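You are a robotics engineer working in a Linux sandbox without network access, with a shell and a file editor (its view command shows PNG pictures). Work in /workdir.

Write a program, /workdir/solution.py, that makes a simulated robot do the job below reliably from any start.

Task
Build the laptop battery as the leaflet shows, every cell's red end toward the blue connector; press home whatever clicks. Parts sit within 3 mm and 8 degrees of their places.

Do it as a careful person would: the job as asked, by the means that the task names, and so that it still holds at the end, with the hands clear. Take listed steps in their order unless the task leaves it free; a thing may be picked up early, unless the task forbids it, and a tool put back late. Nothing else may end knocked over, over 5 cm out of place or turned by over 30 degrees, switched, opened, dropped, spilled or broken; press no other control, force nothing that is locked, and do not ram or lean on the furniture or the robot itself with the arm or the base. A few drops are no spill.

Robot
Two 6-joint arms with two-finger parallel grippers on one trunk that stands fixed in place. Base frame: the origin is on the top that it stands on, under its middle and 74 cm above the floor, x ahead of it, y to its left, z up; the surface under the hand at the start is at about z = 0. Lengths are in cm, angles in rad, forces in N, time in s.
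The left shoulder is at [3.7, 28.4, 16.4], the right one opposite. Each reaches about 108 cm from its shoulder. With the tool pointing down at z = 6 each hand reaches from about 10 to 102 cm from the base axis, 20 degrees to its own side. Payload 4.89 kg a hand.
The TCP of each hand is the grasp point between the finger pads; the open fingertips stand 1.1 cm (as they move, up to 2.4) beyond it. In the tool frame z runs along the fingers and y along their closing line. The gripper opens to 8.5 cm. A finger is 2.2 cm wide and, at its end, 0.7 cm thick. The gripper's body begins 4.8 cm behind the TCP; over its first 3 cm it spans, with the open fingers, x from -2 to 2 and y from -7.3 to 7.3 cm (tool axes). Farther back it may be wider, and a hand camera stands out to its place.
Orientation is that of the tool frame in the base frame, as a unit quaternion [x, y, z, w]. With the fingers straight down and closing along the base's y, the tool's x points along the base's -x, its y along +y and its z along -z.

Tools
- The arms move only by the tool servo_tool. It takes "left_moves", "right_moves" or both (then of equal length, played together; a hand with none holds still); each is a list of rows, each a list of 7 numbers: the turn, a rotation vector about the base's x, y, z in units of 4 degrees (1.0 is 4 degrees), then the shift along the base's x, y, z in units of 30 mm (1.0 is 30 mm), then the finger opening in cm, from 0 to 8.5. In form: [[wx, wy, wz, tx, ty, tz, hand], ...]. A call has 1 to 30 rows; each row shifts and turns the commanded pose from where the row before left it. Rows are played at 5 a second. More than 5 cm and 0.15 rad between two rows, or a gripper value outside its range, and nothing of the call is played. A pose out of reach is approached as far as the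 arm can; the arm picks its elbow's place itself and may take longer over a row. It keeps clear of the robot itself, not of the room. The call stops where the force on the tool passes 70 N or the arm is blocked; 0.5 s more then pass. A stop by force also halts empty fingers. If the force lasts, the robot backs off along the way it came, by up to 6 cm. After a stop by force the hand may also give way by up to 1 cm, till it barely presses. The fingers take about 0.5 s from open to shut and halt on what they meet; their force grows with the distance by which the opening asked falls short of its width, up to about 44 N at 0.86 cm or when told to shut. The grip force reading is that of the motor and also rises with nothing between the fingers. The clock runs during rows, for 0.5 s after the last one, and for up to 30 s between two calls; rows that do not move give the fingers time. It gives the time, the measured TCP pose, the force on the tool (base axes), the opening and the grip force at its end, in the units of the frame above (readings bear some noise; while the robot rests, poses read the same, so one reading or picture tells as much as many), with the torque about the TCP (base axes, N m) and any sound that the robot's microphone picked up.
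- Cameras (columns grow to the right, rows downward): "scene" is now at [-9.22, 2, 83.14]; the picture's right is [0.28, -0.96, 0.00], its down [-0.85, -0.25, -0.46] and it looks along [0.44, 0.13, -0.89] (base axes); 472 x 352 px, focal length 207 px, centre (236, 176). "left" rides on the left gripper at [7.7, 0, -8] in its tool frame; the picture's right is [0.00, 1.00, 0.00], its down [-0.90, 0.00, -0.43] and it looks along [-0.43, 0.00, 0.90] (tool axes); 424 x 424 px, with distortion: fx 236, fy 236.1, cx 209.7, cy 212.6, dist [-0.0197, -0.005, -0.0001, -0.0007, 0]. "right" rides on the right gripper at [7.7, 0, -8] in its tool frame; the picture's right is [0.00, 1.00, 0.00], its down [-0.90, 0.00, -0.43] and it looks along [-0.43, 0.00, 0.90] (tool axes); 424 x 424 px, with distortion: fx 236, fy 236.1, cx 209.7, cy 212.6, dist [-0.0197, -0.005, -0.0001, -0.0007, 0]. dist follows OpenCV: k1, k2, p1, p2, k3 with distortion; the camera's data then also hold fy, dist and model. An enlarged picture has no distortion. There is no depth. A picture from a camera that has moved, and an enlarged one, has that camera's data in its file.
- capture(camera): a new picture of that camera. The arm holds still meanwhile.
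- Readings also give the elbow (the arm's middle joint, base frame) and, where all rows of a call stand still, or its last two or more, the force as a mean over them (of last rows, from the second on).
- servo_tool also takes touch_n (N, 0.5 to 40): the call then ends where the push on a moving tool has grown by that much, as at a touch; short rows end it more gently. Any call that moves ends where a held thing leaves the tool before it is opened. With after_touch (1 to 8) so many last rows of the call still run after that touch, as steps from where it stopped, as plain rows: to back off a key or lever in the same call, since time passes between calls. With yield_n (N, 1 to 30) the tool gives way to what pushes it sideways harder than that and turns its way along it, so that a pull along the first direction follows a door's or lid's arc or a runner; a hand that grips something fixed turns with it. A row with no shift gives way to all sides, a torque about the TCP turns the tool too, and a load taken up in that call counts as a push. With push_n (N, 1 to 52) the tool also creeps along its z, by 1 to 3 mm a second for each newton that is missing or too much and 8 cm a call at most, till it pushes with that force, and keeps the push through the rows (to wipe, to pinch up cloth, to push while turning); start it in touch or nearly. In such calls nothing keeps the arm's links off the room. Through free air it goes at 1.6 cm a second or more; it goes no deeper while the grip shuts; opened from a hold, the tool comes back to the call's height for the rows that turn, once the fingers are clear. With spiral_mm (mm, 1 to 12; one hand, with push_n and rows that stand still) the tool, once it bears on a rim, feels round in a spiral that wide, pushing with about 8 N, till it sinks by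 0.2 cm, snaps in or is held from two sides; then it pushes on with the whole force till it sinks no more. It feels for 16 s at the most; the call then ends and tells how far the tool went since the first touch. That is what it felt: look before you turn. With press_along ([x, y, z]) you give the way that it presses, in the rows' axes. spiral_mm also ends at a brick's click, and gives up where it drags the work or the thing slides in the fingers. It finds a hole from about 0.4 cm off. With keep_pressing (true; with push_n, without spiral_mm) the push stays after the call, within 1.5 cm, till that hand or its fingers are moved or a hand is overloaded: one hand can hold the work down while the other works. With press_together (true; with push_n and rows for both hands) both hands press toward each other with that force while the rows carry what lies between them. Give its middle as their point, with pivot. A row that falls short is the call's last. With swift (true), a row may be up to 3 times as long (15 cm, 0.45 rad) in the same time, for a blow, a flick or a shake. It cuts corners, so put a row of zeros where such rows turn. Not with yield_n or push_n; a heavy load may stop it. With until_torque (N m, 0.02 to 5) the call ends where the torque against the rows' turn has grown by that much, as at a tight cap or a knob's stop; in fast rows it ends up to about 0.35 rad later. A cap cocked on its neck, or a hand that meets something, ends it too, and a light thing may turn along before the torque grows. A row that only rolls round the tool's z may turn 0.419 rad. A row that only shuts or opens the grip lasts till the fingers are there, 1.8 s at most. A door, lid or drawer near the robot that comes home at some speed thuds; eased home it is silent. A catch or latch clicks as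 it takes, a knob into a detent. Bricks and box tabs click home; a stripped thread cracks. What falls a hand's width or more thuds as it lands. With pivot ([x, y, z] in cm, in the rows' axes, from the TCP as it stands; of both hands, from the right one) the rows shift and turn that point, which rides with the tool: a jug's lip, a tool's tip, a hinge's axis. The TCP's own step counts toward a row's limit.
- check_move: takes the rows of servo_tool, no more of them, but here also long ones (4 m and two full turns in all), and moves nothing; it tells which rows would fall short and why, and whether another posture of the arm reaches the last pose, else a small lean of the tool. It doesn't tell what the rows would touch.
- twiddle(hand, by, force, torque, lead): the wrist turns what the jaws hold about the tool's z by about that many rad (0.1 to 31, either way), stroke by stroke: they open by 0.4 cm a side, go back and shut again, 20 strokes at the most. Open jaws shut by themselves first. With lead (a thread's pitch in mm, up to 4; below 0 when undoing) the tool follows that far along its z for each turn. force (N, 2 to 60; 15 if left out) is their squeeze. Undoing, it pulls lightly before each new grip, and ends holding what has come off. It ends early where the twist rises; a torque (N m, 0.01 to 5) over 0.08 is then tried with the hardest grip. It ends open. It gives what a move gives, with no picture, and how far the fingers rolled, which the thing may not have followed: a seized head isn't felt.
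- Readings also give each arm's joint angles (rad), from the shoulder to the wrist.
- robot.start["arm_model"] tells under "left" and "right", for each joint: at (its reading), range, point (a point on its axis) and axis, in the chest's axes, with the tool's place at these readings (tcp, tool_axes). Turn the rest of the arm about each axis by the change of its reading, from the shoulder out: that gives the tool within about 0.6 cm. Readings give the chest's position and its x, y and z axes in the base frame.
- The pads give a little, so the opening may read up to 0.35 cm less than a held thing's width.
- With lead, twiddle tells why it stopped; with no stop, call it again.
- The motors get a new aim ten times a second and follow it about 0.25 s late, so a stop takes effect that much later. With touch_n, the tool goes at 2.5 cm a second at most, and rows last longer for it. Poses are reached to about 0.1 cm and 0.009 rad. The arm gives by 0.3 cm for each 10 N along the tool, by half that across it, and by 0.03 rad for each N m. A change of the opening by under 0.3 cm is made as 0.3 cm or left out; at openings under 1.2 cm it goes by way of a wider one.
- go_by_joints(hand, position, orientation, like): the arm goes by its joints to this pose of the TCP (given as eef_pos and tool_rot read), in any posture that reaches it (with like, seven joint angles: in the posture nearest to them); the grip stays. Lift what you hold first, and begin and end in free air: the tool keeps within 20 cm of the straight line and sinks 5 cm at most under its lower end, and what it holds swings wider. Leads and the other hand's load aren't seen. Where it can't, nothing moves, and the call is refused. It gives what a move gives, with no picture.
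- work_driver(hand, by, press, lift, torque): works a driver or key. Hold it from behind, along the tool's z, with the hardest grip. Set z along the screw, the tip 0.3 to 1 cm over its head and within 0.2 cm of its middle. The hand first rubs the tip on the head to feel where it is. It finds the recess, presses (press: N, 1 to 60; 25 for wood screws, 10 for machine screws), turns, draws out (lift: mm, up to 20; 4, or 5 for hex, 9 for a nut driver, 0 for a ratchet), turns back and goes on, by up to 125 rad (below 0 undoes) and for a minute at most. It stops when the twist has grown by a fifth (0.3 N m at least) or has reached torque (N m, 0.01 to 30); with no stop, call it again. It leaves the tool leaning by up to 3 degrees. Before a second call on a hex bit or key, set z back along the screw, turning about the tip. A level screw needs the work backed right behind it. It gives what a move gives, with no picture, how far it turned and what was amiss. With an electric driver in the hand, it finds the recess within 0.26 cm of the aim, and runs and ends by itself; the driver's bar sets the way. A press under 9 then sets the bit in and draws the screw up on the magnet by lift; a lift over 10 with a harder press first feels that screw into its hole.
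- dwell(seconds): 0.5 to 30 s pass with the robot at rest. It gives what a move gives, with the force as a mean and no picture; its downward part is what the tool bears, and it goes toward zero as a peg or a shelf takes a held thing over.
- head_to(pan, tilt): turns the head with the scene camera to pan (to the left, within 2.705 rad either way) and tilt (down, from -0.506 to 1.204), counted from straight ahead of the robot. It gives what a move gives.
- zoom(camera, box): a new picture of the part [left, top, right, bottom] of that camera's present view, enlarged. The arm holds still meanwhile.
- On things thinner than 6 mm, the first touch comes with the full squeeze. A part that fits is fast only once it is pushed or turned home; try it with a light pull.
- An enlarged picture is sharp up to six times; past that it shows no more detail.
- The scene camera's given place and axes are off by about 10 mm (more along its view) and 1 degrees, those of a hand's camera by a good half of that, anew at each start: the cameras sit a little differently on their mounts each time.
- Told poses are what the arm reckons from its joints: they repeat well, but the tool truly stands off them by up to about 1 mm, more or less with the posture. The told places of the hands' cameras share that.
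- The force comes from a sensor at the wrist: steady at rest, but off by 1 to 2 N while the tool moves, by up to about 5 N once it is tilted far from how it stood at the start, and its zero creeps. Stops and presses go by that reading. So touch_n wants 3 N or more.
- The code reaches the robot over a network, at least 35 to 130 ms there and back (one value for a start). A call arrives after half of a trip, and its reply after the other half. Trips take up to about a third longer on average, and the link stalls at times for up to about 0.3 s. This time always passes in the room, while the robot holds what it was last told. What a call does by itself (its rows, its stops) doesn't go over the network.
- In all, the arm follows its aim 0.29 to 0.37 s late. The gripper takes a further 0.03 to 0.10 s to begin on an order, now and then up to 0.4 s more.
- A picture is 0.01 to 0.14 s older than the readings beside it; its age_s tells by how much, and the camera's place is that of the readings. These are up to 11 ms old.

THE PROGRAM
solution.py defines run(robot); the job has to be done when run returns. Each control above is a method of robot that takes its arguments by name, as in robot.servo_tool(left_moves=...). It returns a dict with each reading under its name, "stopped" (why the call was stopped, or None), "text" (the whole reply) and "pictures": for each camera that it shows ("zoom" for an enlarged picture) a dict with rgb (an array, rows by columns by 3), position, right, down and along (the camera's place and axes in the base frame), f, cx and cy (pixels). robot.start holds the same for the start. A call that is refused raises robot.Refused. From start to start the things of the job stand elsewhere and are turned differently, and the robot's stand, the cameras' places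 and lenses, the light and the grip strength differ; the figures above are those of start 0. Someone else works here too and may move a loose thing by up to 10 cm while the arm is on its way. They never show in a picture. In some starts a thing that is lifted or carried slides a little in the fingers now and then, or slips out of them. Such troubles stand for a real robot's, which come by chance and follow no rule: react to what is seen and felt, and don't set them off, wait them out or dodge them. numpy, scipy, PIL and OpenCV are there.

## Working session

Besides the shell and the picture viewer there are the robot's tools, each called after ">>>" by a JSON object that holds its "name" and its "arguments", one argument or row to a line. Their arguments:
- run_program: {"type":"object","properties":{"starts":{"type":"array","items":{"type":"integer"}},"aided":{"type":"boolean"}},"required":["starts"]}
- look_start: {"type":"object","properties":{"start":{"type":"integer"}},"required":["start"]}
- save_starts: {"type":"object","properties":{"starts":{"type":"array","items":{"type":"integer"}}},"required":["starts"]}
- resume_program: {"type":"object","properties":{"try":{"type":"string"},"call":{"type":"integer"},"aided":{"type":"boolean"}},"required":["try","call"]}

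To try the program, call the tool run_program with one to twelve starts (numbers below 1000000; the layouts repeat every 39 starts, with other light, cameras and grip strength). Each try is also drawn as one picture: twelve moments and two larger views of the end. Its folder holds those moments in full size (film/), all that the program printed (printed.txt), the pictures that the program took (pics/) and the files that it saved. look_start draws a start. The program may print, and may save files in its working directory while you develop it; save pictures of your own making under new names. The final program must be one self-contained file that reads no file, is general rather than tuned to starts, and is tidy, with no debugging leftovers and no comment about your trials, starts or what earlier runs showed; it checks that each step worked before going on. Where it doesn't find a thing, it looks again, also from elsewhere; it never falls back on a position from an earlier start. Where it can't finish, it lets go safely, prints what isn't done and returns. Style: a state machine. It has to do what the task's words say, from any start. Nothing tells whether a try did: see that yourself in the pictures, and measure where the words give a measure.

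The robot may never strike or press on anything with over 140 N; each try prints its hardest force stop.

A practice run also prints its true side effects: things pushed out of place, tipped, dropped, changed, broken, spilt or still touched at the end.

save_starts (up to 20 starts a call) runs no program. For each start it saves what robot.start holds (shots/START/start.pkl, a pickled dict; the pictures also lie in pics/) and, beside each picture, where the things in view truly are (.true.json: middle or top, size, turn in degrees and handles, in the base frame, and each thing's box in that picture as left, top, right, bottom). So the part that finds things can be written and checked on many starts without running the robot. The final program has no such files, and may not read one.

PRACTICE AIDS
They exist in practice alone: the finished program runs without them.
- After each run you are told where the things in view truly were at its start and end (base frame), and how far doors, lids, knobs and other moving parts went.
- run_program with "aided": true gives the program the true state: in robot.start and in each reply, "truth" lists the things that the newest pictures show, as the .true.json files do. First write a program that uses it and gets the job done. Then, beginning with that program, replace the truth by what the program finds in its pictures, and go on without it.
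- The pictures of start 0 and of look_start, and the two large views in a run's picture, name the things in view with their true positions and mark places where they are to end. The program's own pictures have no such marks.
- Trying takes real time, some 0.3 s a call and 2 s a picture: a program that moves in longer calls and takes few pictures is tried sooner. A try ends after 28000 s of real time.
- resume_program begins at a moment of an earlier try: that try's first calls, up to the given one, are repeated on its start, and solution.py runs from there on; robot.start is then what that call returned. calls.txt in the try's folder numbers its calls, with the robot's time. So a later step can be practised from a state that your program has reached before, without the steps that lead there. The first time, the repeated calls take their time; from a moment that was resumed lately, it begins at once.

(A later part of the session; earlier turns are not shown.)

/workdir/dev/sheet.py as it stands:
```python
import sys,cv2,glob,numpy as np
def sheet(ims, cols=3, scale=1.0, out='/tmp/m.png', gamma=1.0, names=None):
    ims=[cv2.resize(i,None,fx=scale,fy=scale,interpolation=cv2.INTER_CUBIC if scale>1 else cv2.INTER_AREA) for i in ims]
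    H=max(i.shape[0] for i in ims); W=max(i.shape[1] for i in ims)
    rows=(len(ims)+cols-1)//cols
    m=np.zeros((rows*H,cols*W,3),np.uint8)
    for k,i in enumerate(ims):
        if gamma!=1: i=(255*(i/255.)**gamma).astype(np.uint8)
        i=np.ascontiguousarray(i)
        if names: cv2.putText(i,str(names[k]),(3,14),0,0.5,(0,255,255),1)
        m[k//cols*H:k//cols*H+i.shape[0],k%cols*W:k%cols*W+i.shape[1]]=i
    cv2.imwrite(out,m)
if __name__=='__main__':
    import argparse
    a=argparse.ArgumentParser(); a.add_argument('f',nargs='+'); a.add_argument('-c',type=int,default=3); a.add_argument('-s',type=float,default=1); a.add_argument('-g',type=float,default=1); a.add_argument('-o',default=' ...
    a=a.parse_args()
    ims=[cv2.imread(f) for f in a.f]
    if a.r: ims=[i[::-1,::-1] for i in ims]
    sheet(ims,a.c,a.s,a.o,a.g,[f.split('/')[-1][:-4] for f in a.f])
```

View /tmp/a.png

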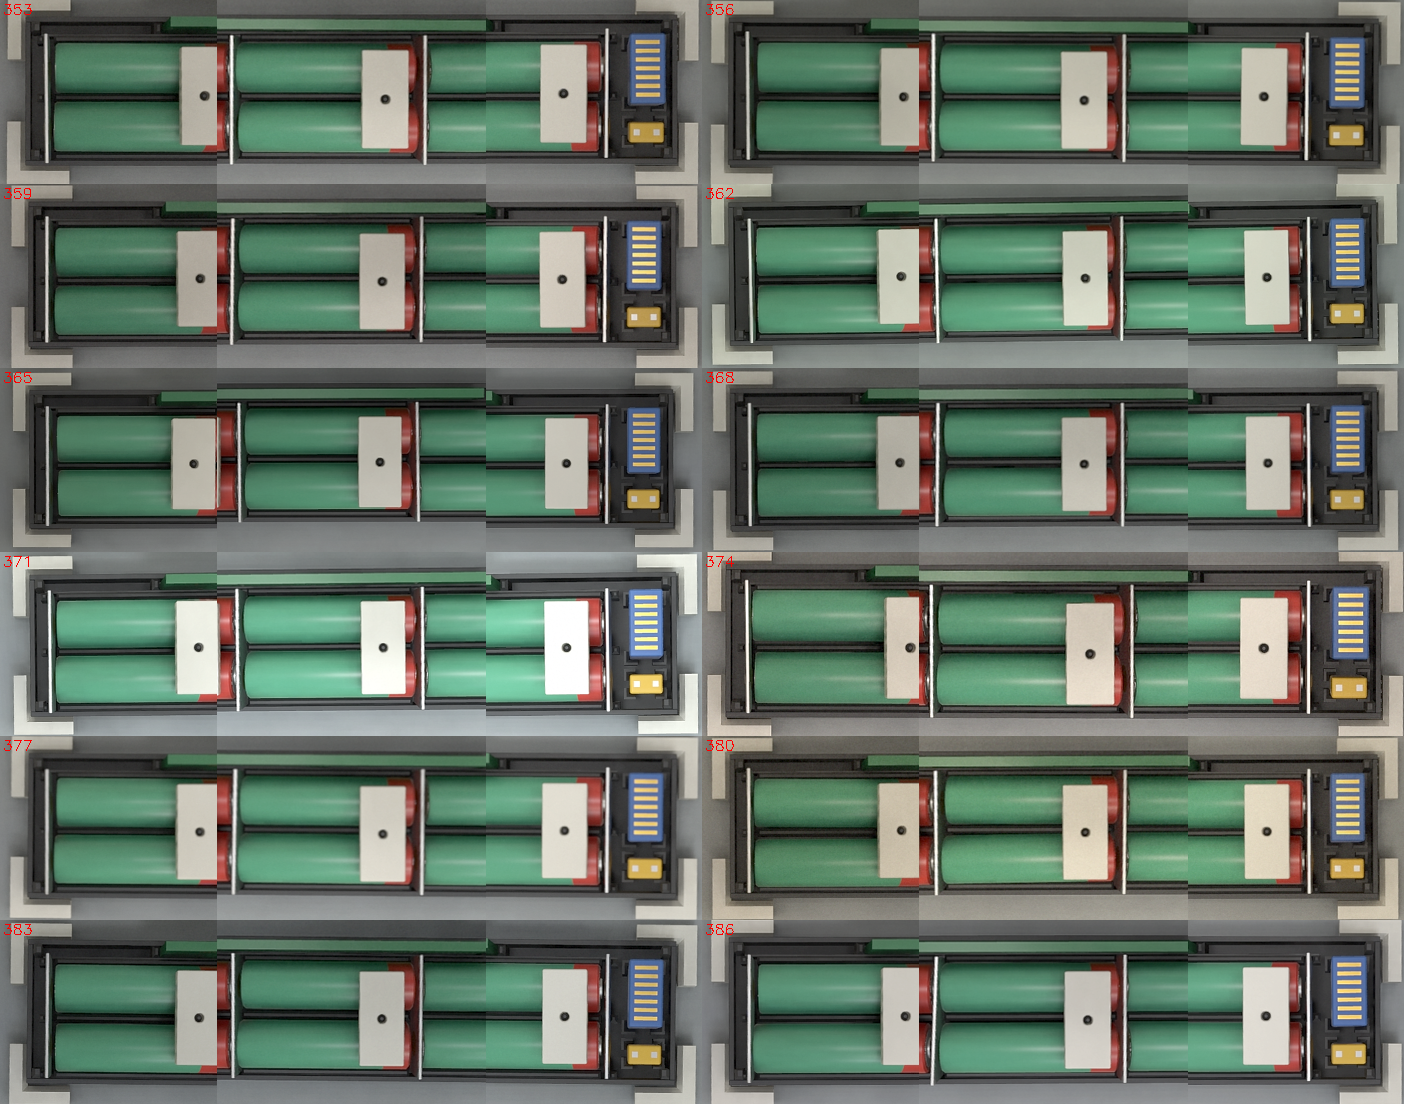

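View /tmp/b.png

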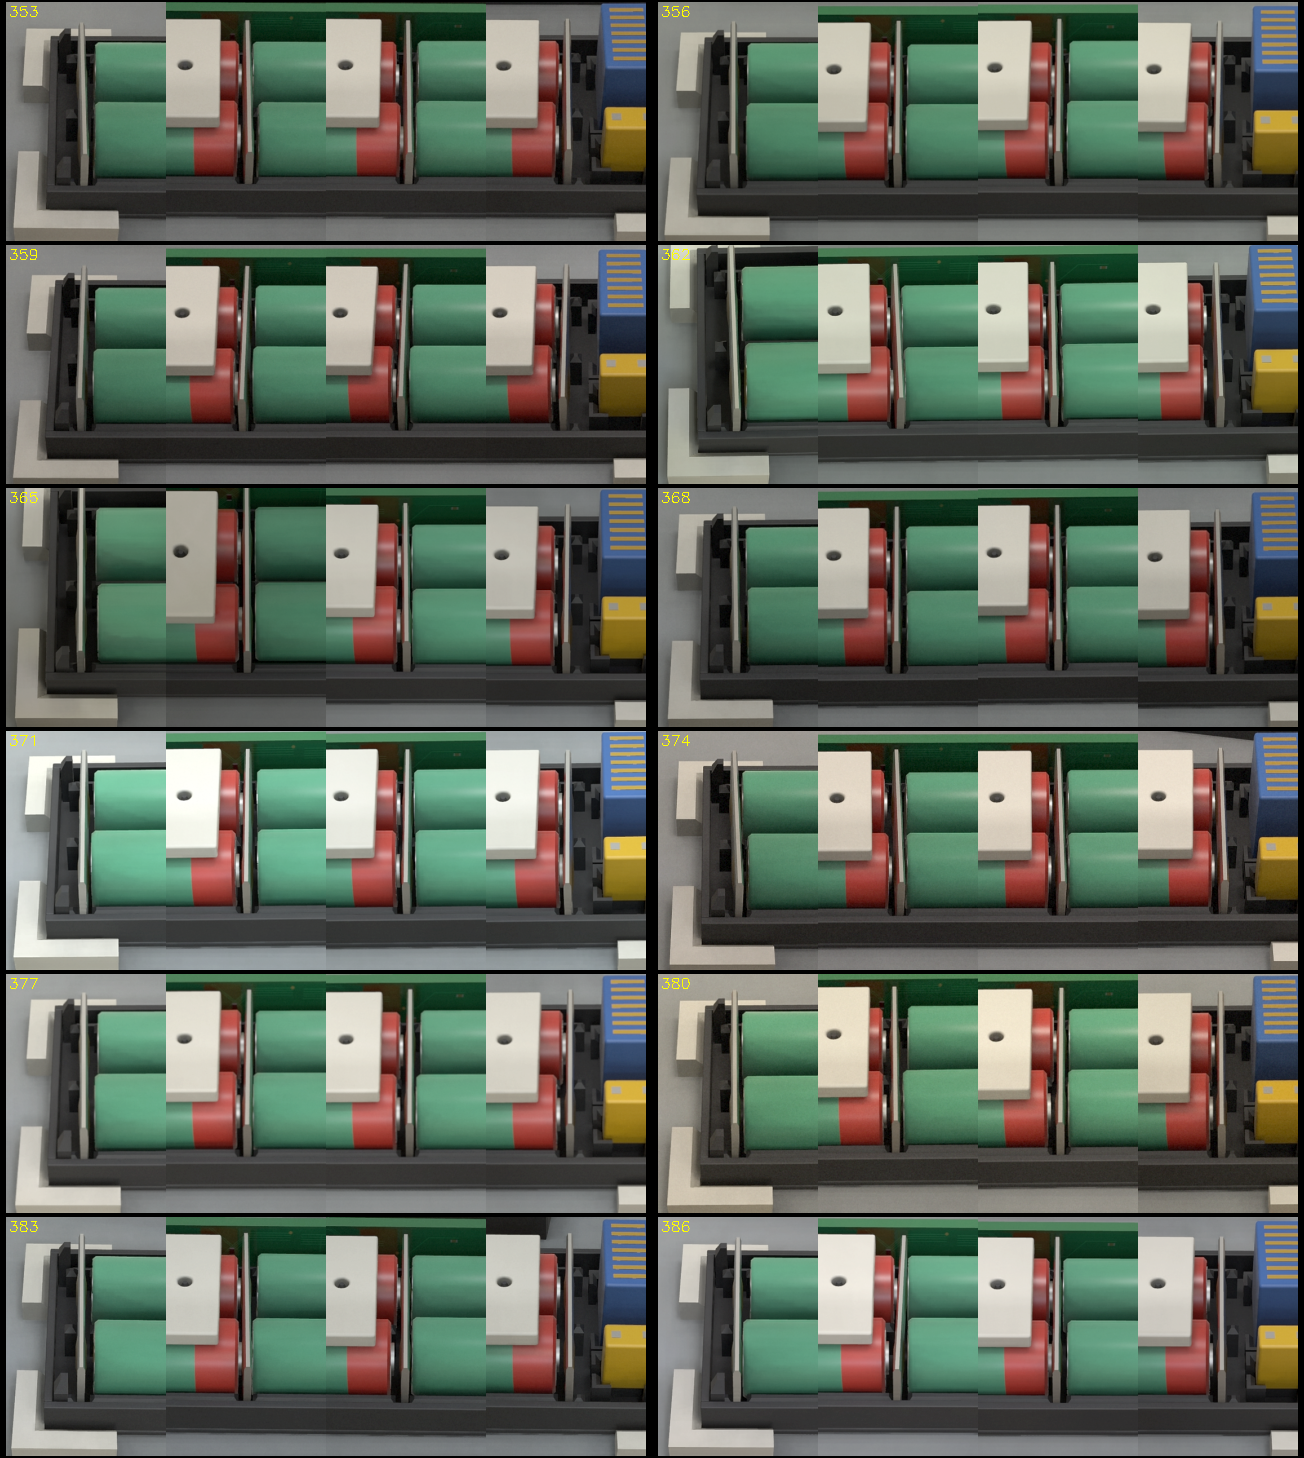

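View /workdir/runs/080_start365/film.png

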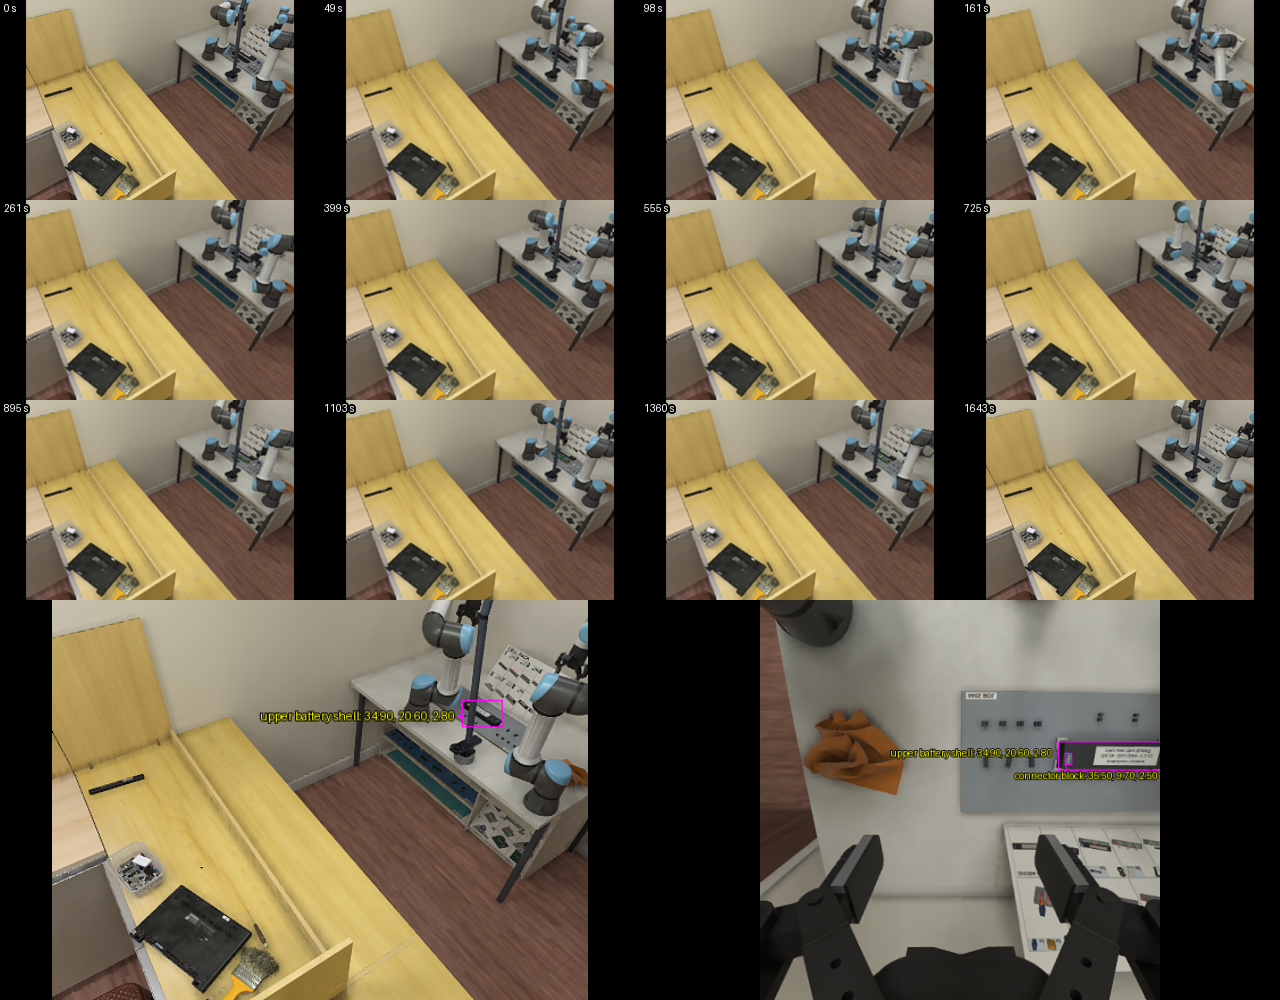

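>>> {"name": "run_program", "arguments": {
  "starts": [507,511,513,517,520,525,529,534,538,543,544,545]
}}

```text
start 507: the program ran to its end; ended at 1400 s after 1049 calls; force stops 0; side effects: none; picture: runs/081_start507/film.png
truly, at the start (base frame, cm): green battery cell middle [22.8, 23.7, 1.9], turned 90.0 degrees; green battery cell middle [42.9, 32.9, 1.9], turned 114.0 degrees; green battery cell middle [28.2, 23.7, 1.9], turned -90.0 degrees; green battery cell middle [22.5, 34.4, 2.1], turned -61.0 degrees; green battery cell middle [33.6, 23.7, 1.9], turned -90.0 degrees; protection board middle [21.8, 5.5, 2.0], turned -90.0 degrees; cell clamp middle [31.5, -12.5, 2.0], turned -82.0 degrees; cell clamp middle [31.5, -17.7, 2.0], turned -100.0 degrees; cell clamp middle [31.5, -22.9, 2.0], turned -86.0 degrees; connector block middle [42.4, -8.7, 1.6], turned 77.0 degrees; thermal fuse middle [42.3, -28.1, 1.4], turned -35.0 degrees; upper battery shell middle [39.5, 5.5, 1.8], turned -90.0 degrees; battery leaflet middle [56.2, 3.6, 13.3], turned -91.0 degrees; orange cloth middle [28.8, -53.1, 1.7], its own corners [[26.4, -49.2, 0.1], [21.1, -56.9, 0.3], [31.8, -61.6, 0.1], [39.6, -44.0, 0.1]], 29% lying open; lower battery shell middle [29.8, 5.5, 2.2], turned -90.0 degrees; grey job board middle [30.3, 5.5, 1.0], turned -90.0 degrees
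truly, at the end (base frame, cm): green battery cell middle [28.6, 6.5, 2.1], turned -90.0 degrees; connector block middle [30.5, -5.3, 2.5], turned 90.0 degrees; upper battery shell middle [29.9, 5.5, 2.8], turned -90.0 degrees
The battery is built.

start 511: the program ran to its end; ended at 1357 s after 1046 calls; force stops 0; side effects: none; picture: runs/081_start511/film.png
truly, at the start (base frame, cm): green battery cell middle [47.5, 42.0, 1.9], turned -177.0 degrees; green battery cell middle [46.2, 31.8, 1.9], turned 160.0 degrees; green battery cell middle [42.2, 27.0, 1.9], turned -14.0 degrees; cell clamp middle [36.5, -7.5, 2.0], turned -82.0 degrees; cell clamp middle [36.5, -12.7, 2.0], turned -100.0 degrees; cell clamp middle [36.5, -17.9, 2.0], turned -86.0 degrees; connector block middle [50.5, -4.6, 1.1], turned -10.0 degrees; thermal fuse middle [55.5, -13.9, 0.4], turned -20.0 degrees; upper battery shell middle [44.5, 10.5, 1.8], turned -90.0 degrees; battery leaflet middle [61.3, 10.5, 13.3], turned -90.0 degrees; lower battery shell middle [34.8, 10.5, 2.2], turned -90.0 degrees; grey job board middle [35.3, 10.5, 1.0], turned -90.0 degrees
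truly, at the end (base frame, cm): green battery cell middle [33.4, 11.4, 2.1], turned -90.0 degrees; green battery cell middle [35.6, 4.6, 2.1], turned -90.0 degrees; green battery cell middle [35.6, 11.5, 2.1], turned -90.0 degrees; connector block middle [35.3, -0.3, 2.5], turned 90.0 degrees; upper battery shell middle [34.8, 10.6, 2.8], turned -90.0 degrees
pick: the fingers missed the contact plate
recover: the part slipped out of the fingers
The cell clamp is not where it was expected.
The cell clamp is not where it was expected.
The battery is built.

start 513: the program ran to its end; ended at 1269 s after 1031 calls; force stops 0; side effects: none; picture: runs/081_start513/film.png
truly, at the start (base frame, cm): green battery cell middle [44.8, 40.9, 1.9], turned 38.0 degrees; green battery cell middle [44.2, 29.4, 1.9], turned -124.0 degrees; thermal fuse middle [47.8, -21.7, 1.4], turned -129.0 degrees; upper battery shell middle [44.5, 10.5, 1.8], turned -90.0 degrees; battery leaflet middle [61.3, 10.5, 13.3], turned -90.0 degrees; lower battery shell middle [34.8, 10.5, 2.2], turned -90.0 degrees; grey job board middle [35.3, 10.5, 1.0], turned -90.0 degrees
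truly, at the end (base frame, cm): green battery cell middle [33.5, 11.5, 2.1], turned -90.0 degrees; green battery cell middle [35.7, 11.4, 2.1], turned -90.0 degrees; connector block middle [35.5, -0.3, 2.5], turned -90.0 degrees; upper battery shell middle [34.9, 10.6, 2.8], turned -90.0 degrees
insert: the part slipped out of the fingers
The thermal fuse is not where it was expected.
The battery is built.

start 517: the program ran to its end; ended at 1351 s after 1011 calls; force stops 0; side effects: none; picture: runs/081_start517/film.png
truly, at the start (base frame, cm): green battery cell middle [42.6, 42.6, 1.9], turned -122.0 degrees; green battery cell middle [37.1, 28.3, 1.9], turned 57.0 degrees; connector block middle [36.0, -8.3, 1.6], turned 85.0 degrees; thermal fuse middle [45.3, -17.5, 0.4], turned -139.0 degrees; upper battery shell middle [39.5, 10.5, 1.8], turned -90.0 degrees; battery leaflet middle [57.7, 1.2, 13.3], turned -90.0 degrees; lower battery shell middle [29.8, 10.5, 2.2], turned -90.0 degrees
truly, at the end (base frame, cm): green battery cell middle [28.5, 11.4, 2.1], turned -90.0 degrees; green battery cell middle [30.7, 11.5, 2.1], turned -90.0 degrees; connector block middle [30.5, -0.3, 2.5], turned 90.0 degrees; upper battery shell middle [29.9, 10.6, 2.8], turned -90.0 degrees
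The battery is built.

start 520: the program ran to its end; ended at 1333 s after 1043 calls; force stops 0; side effects: none; picture: runs/081_start520/film.png
truly, at the start (base frame, cm): green battery cell middle [17.7, 28.7, 1.9], turned -30.0 degrees; green battery cell middle [40.4, 40.0, 1.9], turned 168.0 degrees; green battery cell middle [31.6, 32.1, 1.9], turned 78.0 degrees; green battery cell middle [28.5, 41.0, 2.1], turned 144.0 degrees; green battery cell middle [37.1, 30.7, 1.9], turned 126.0 degrees; protection board middle [21.8, 10.5, 2.0], turned -90.0 degrees; cell clamp middle [31.5, -7.5, 2.0], turned -82.0 degrees; cell clamp middle [31.5, -12.7, 2.0], turned -100.0 degrees; cell clamp middle [31.5, -17.9, 2.0], turned -86.0 degrees; connector block middle [41.3, -4.9, 1.6], turned 98.0 degrees; thermal fuse middle [41.1, -20.0, 1.4], turned -3.0 degrees; upper battery shell middle [39.5, 10.5, 1.8], turned -90.0 degrees; battery leaflet middle [57.4, 8.7, 13.3], turned -89.0 degrees; lower battery shell middle [29.8, 10.5, 2.2], turned -90.0 degrees; grey job board middle [30.3, 10.5, 1.0], turned -90.0 degrees
truly, at the end (base frame, cm): green battery cell middle [28.5, 4.6, 2.1], turned -90.0 degrees; green battery cell middle [30.7, 18.5, 2.1], turned -90.0 degrees; connector block middle [30.5, -0.3, 2.5], turned -90.0 degrees; upper battery shell middle [29.9, 10.6, 2.8], turned -90.0 degrees
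pick: the cell seems to have moved
The cell is not where it was expected.
The thermal fuse is not where it was expected.
The battery is built.

start 525: the program ran to its end; ended at 1307 s after 1022 calls; force stops 0; side effects: none; picture: runs/081_start525/film.png
truly, at the start (base frame, cm): green battery cell middle [43.7, 34.3, 1.9], turned -127.0 degrees; green battery cell middle [41.8, 44.8, 1.9], turned -100.0 degrees; green battery cell middle [38.6, 28.7, 1.9], turned -90.0 degrees; connector block middle [43.2, -7.4, 1.6], turned 107.0 degrees; thermal fuse middle [47.3, -24.6, 0.4], turned 56.0 degrees; upper battery shell middle [44.5, 10.5, 1.8], turned -90.0 degrees; battery leaflet middle [62.8, 7.6, 13.3], turned -88.0 degrees; lower battery shell middle [34.8, 10.5, 2.2], turned -90.0 degrees
truly, at the end (base frame, cm): green battery cell middle [35.7, 4.5, 2.1], turned -90.0 degrees; green battery cell middle [33.5, 4.6, 2.1], turned -90.0 degrees; green battery cell middle [35.7, 11.5, 2.1], turned -90.0 degrees; connector block middle [35.5, -0.3, 2.5], turned -90.0 degrees; upper battery shell middle [34.9, 10.6, 2.8], turned -90.0 degrees
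The cell clamp is not where it was expected.
The battery is built.

start 529: the program ran to its end; ended at 1363 s after 1115 calls; force stops 0; side effects: none; picture: runs/081_start529/film.png
truly, at the start (base frame, cm): green battery cell middle [31.8, 21.9, 1.9], turned 39.0 degrees; green battery cell middle [36.8, 35.4, 1.9], turned 140.0 degrees; green battery cell middle [40.5, 25.0, 1.9], turned -62.0 degrees; cell clamp middle [31.5, -12.5, 2.0], turned -82.0 degrees; cell clamp middle [31.5, -17.7, 2.0], turned -100.0 degrees; cell clamp middle [31.5, -22.9, 2.0], turned -86.0 degrees; connector block middle [33.1, -9.3, 1.6], turned 103.0 degrees; thermal fuse middle [50.4, -20.0, 0.4], turned -82.0 degrees; upper battery shell middle [39.5, 5.5, 1.8], turned -90.0 degrees; battery leaflet middle [56.0, 4.6, 13.3], turned -89.0 degrees; lower battery shell middle [29.8, 5.5, 2.2], turned -90.0 degrees; grey job board middle [30.3, 5.5, 1.0], turned -90.0 degrees
truly, at the end (base frame, cm): green battery cell middle [30.8, 13.3, 2.1], turned -90.0 degrees; green battery cell middle [28.5, 13.3, 2.1], turned -90.0 degrees; green battery cell middle [30.8, 6.4, 2.1], turned -90.0 degrees; connector block middle [30.5, -5.3, 2.5], turned -90.0 degrees; upper battery shell middle [29.9, 5.6, 2.8], turned -90.0 degrees
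pick: the cell seems to have moved
The cell clamp is not where it was expected.
The cell clamp is not where it was expected.
The battery is built.

start 534: the program ran to its end; ended at 1334 s after 995 calls; force stops 0; side effects: none; picture: runs/081_start534/film.png
truly, at the start (base frame, cm): contact plate middle [28.3, -7.0, 1.9], turned -90.0 degrees; contact plate middle [28.3, -10.8, 1.9], turned -90.0 degrees; contact plate middle [28.3, -14.6, 1.9], turned -90.0 degrees; contact plate middle [28.3, -18.4, 1.9], turned -90.0 degrees; green battery cell middle [37.9, 34.0, 1.9], turned -156.0 degrees; green battery cell middle [47.6, 28.6, 1.9], turned -127.0 degrees; green battery cell middle [36.0, 43.3, 2.0], turned -66.0 degrees; green battery cell middle [34.2, 28.7, 1.9], turned -179.0 degrees; cell clamp middle [36.5, -7.5, 2.0], turned -82.0 degrees; cell clamp middle [36.5, -12.7, 2.0], turned -100.0 degrees; cell clamp middle [36.5, -17.9, 2.0], turned -86.0 degrees; connector block middle [47.2, -7.7, 1.6], turned -103.0 degrees; thermal fuse middle [56.0, -15.3, 0.4], turned 158.0 degrees; upper battery shell middle [44.5, 10.5, 1.8], turned -90.0 degrees; battery leaflet middle [62.1, 12.4, 13.3], turned -88.0 degrees; lower battery shell middle [34.8, 10.5, 2.2], turned -90.0 degrees
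truly, at the end (base frame, cm): green battery cell middle [35.6, 4.5, 2.1], turned -90.0 degrees; green battery cell middle [35.7, 11.4, 2.1], turned -90.0 degrees; green battery cell middle [33.5, 11.5, 2.1], turned -90.0 degrees; green battery cell middle [35.7, 18.3, 2.1], turned -90.0 degrees; connector block middle [35.4, -0.3, 2.5], turned -90.0 degrees; upper battery shell middle [34.8, 10.6, 2.8], turned -90.0 degrees
The cell clamp is not where it was expected.
pick: the upper shell seems to have moved
The battery is built.

start 538: the program ran to its end; ended at 1252 s after 975 calls; force stops 0; side effects: none; picture: runs/081_start538/film.png
truly, at the start (base frame, cm): green battery cell middle [23.3, 44.4, 0.9], turned 171.0 degrees; green battery cell middle [13.6, 28.3, 0.9], turned 120.0 degrees; green battery cell middle [42.2, 34.9, 1.9], turned -102.0 degrees; green battery cell middle [28.2, 23.7, 1.9], turned -90.0 degrees; green battery cell middle [37.4, 29.0, 1.9], turned 92.0 degrees; green battery cell middle [33.6, 23.7, 1.9], turned -90.0 degrees; protection board middle [21.8, 5.5, 2.0], turned -90.0 degrees; cell clamp middle [31.5, -12.5, 2.0], turned -82.0 degrees; cell clamp middle [31.5, -17.7, 2.0], turned -100.0 degrees; cell clamp middle [31.5, -22.9, 2.0], turned -86.0 degrees; connector block middle [41.3, -10.3, 1.6], turned 24.0 degrees; upper battery shell middle [39.5, 5.5, 1.8], turned -90.0 degrees; battery leaflet middle [57.9, -2.6, 13.3], turned -89.0 degrees; lower battery shell middle [29.8, 5.5, 2.2], turned -90.0 degrees; grey job board middle [30.3, 5.5, 1.0], turned -90.0 degrees; orange cloth middle [28.8, -53.1, 1.7], its own corners [[26.4, -49.2, 0.1], [21.1, -56.9, 0.3], [31.8,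 -61.6, 0.1], [39.6, -44.0, 0.1]], 29% lying open
truly, at the end (base frame, cm): green battery cell middle [28.5, 6.5, 2.1], turned -90.0 degrees; green battery cell middle [30.7, -0.4, 2.1], turned -90.0 degrees; green battery cell middle [30.8, 6.6, 2.1], turned -90.0 degrees; connector block middle [30.5, -5.3, 2.5], turned -90.0 degrees; upper battery shell middle [29.9, 5.6, 2.8], turned -90.0 degrees
The battery is built.

start 543: the program ran to its end; ended at 1285 s after 1005 calls; force stops 0; side effects: none; picture: runs/081_start543/film.png
truly, at the start (base frame, cm): green battery cell middle [38.0, 46.3, 0.9], turned 1.0 degrees; green battery cell middle [43.8, 37.5, 1.9], turned -14.0 degrees; green battery cell middle [39.7, 30.3, 2.1], turned 120.0 degrees; cell clamp middle [36.5, -7.5, 2.0], turned -82.0 degrees; cell clamp middle [36.5, -12.7, 2.0], turned -100.0 degrees; cell clamp middle [36.5, -17.9, 2.0], turned -86.0 degrees; connector block middle [47.5, -11.4, 1.6], turned 82.0 degrees; thermal fuse middle [49.8, -28.8, 0.4], turned 19.0 degrees; upper battery shell middle [44.5, 10.5, 1.8], turned -90.0 degrees; battery leaflet middle [61.4, 11.4, 13.3], turned -88.0 degrees; lower battery shell middle [34.8, 10.5, 2.2], turned -90.0 degrees; grey job board middle [35.3, 10.5, 1.0], turned -90.0 degrees
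truly, at the end (base frame, cm): green battery cell middle [33.5, 4.5, 2.1], turned -90.0 degrees; green battery cell middle [35.7, 4.6, 2.1], turned -90.0 degrees; green battery cell middle [35.7, 11.5, 2.1], turned -90.0 degrees; connector block middle [35.5, -0.3, 2.5], turned 90.0 degrees; upper battery shell middle [34.9, 10.6, 2.8], turned -90.0 degrees
The battery is built.

start 544: the program ran to its end; ended at 1174 s after 950 calls; force stops 0; side effects: none; picture: runs/081_start544/film.png
truly, at the start (base frame, cm): contact plate middle [28.3, -12.0, 1.9], turned -90.0 degrees; contact plate middle [28.3, -15.8, 1.9], turned -90.0 degrees; contact plate middle [28.3, -19.6, 1.9], turned -90.0 degrees; contact plate middle [28.3, -23.4, 1.9], turned -90.0 degrees; green battery cell middle [45.3, 24.1, 1.9], turned -1.0 degrees; green battery cell middle [38.6, 23.7, 1.9], turned -90.0 degrees; cell clamp middle [36.5, -12.5, 2.0], turned -82.0 degrees; cell clamp middle [36.5, -17.7, 2.0], turned -100.0 degrees; cell clamp middle [36.5, -22.9, 2.0], turned -86.0 degrees; connector block middle [48.2, -12.0, 1.6], turned -8.0 degrees; thermal fuse middle [46.7, -26.7, 1.4], turned 28.0 degrees; upper battery shell middle [44.5, 5.5, 1.8], turned -90.0 degrees; battery leaflet middle [62.5, 4.5, 13.3], turned -93.0 degrees; lower battery shell middle [34.8, 5.5, 2.2], turned -90.0 degrees; grey job board middle [35.3, 5.5, 1.0], turned -90.0 degrees; orange cloth middle [33.8, -53.1, 1.7], its own corners [[31.4, -49.2, 0.1], [26.1, -56.9, 0.3], [36.8, -61.6, 0.1], [44.6, -44.0, 0.1]], 29% lying open
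truly, at the end (base frame, cm): green battery cell middle [35.7, 6.4, 2.1], turned -90.0 degrees; green battery cell middle [35.7, 13.3, 2.1], turned -90.0 degrees; connector block middle [35.5, -5.3, 2.5], turned 90.0 degrees; upper battery shell middle [34.9, 5.6, 2.8], turned -90.0 degrees
The battery is built.

start 545: the program ran to its end; ended at 1256 s after 972 calls; force stops 0; side effects: none; picture: runs/081_start545/film.png
truly, at the start (base frame, cm): green battery cell middle [25.3, 39.2, 1.9], turned -1.0 degrees; green battery cell middle [20.0, 24.3, 1.9], turned 103.0 degrees; green battery cell middle [37.3, 34.5, 1.9], turned 77.0 degrees; green battery cell middle [28.2, 23.7, 1.9], turned -90.0 degrees; green battery cell middle [19.9, 32.4, 1.9], turned 53.0 degrees; green battery cell middle [33.6, 23.7, 1.9], turned -90.0 degrees; protection board middle [21.8, 5.5, 2.0], turned -90.0 degrees; cell clamp middle [31.5, -12.5, 2.0], turned -82.0 degrees; cell clamp middle [31.5, -17.7, 2.0], turned -100.0 degrees; cell clamp middle [31.5, -22.9, 2.0], turned -86.0 degrees; connector block middle [37.9, -11.9, 1.6], turned 126.0 degrees; upper battery shell middle [39.5, 5.5, 1.8], turned -90.0 degrees; battery leaflet middle [56.4, 7.0, 13.3], turned -90.0 degrees; lower battery shell middle [29.8, 5.5, 2.2], turned -90.0 degrees; grey job board middle [30.3, 5.5, 1.0], turned -90.0 degrees
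truly, at the end (base frame, cm): green battery cell middle [28.6, 6.5, 2.1], turned -90.0 degrees; green battery cell middle [30.7, 6.5, 2.1], turned -90.0 degrees; connector block middle [30.5, -5.4, 2.5], turned -90.0 degrees; upper battery shell middle [29.9, 5.5, 2.8], turned -90.0 degrees
The cell clamp is not where it was expected.
The battery is built.
```

```bash
cd /workdir && python3 dev/verify.py 081; md5sum solution.py runs/08[01]_*/solution.py | awk '{print $1}' | uniq -c; echo "tries with slips: $(grep -l slipped runs/08[01]_*/printed.txt | wc -l), slips: $(cat runs/08[01]_*/printed.txt | grep -c slipped)"; cat runs/08[01]_*/printed.txt | sort | uniq -c | sort -rn; grep -n "#" solution.py | grep -i "start \|run \|trial\|test\|earlier" 
```

```text
     25 40dee2095050d5998b169f56d6197c4c
tries with slips: 7, slips: 11
     24 The battery is built.
     19 The cell clamp is not where it was expected.
      7 insert: the part slipped out of the fingers
      6 pick: the cell seems to have moved
      4 The cell is not where it was expected.
      3 The thermal fuse is not where it was expected.
      2 pick: the part slipped out of the fingers
      2 The protection board is not where it was expected.
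      1 set_aside: the part slipped out of the fingers
      1 recover: the part slipped out of the fingers
      1 pick: the upper shell seems to have moved
      1 pick: the fingers missed the contact plate
      1 pick: the fingers met something on the way to the cell clamp
      1 The connector is not where it was expected.
      1 The cell clamp is not home.
```

View /tmp/a.png

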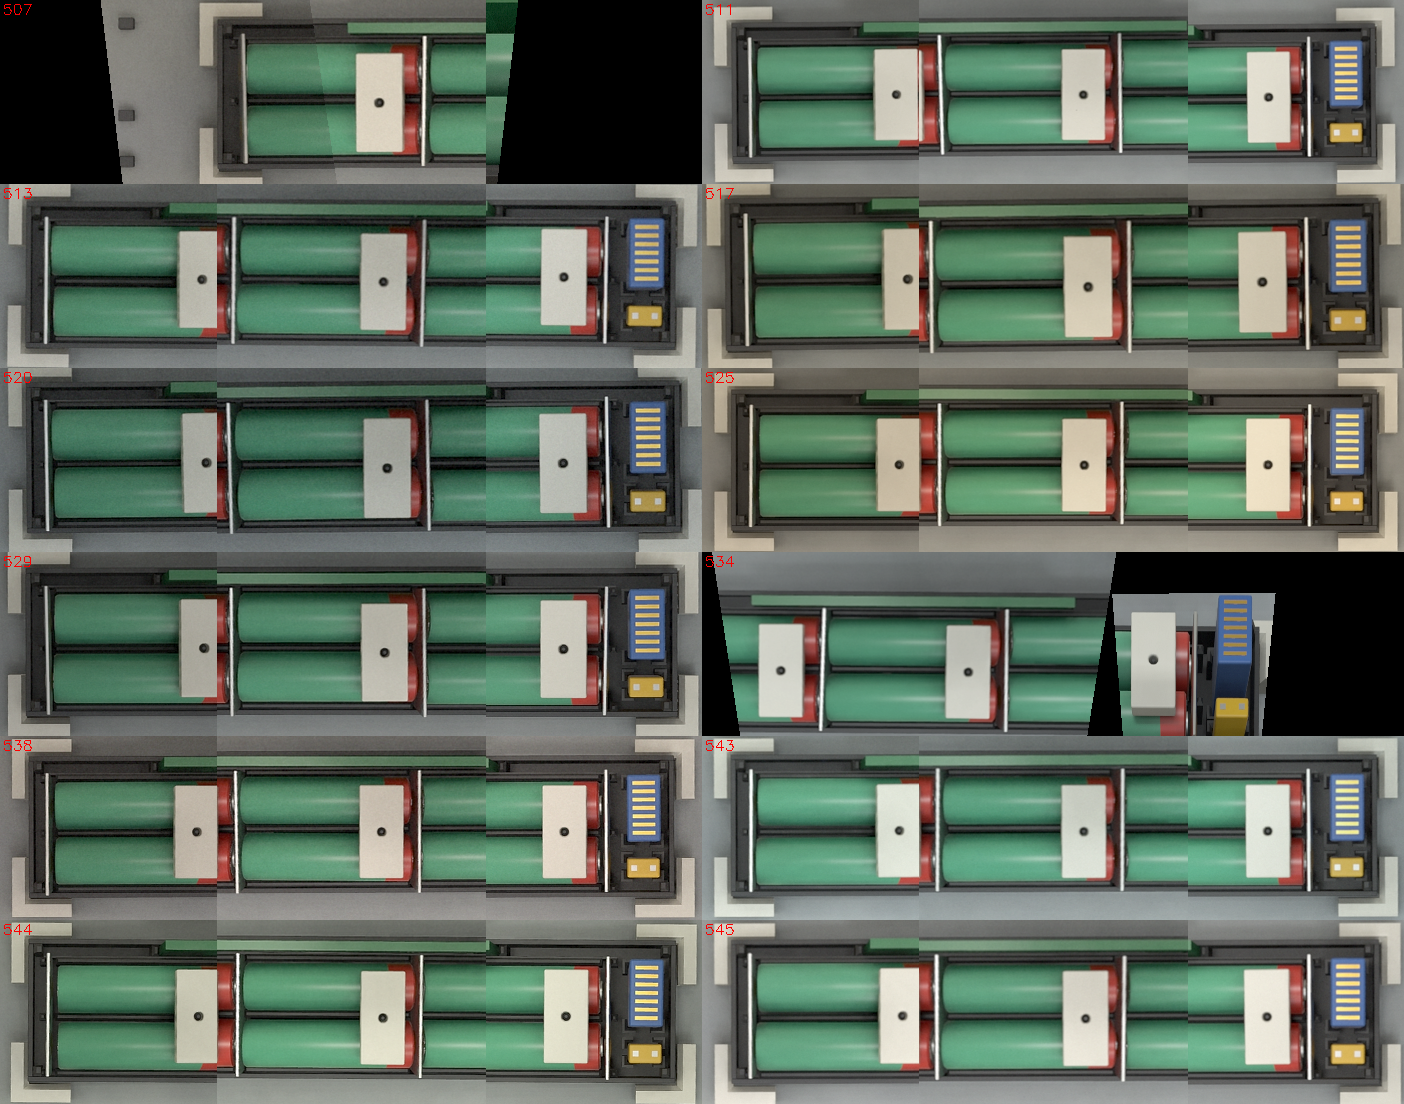

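View /tmp/b.png

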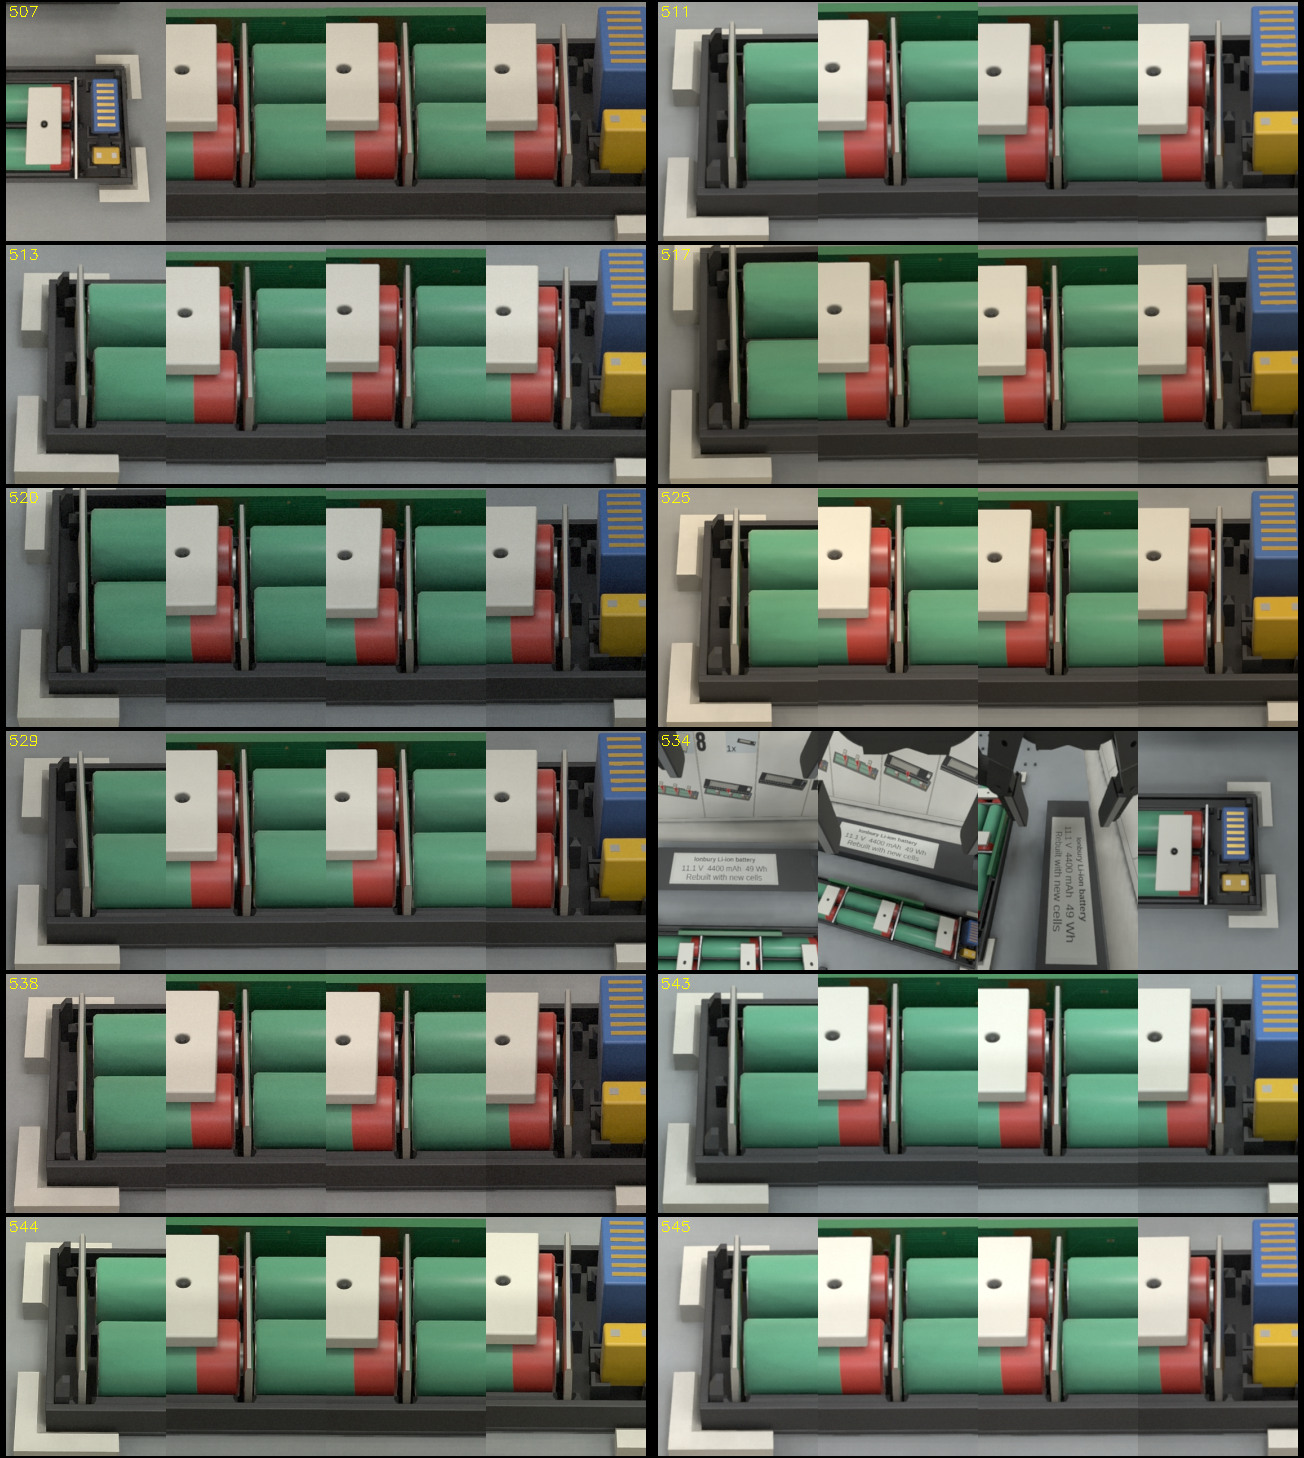

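```bash
cd /workdir && python3 dev/sheet.py -r -c 7 -s 0.47 -g 0.75 $(ls -v runs/081_start507/pics/*zoom.png | tail -18 | head -14) $(ls -v runs/081_start534/pics/*zoom.png | tail -16 | head -7)
```

```text
(no output)
```

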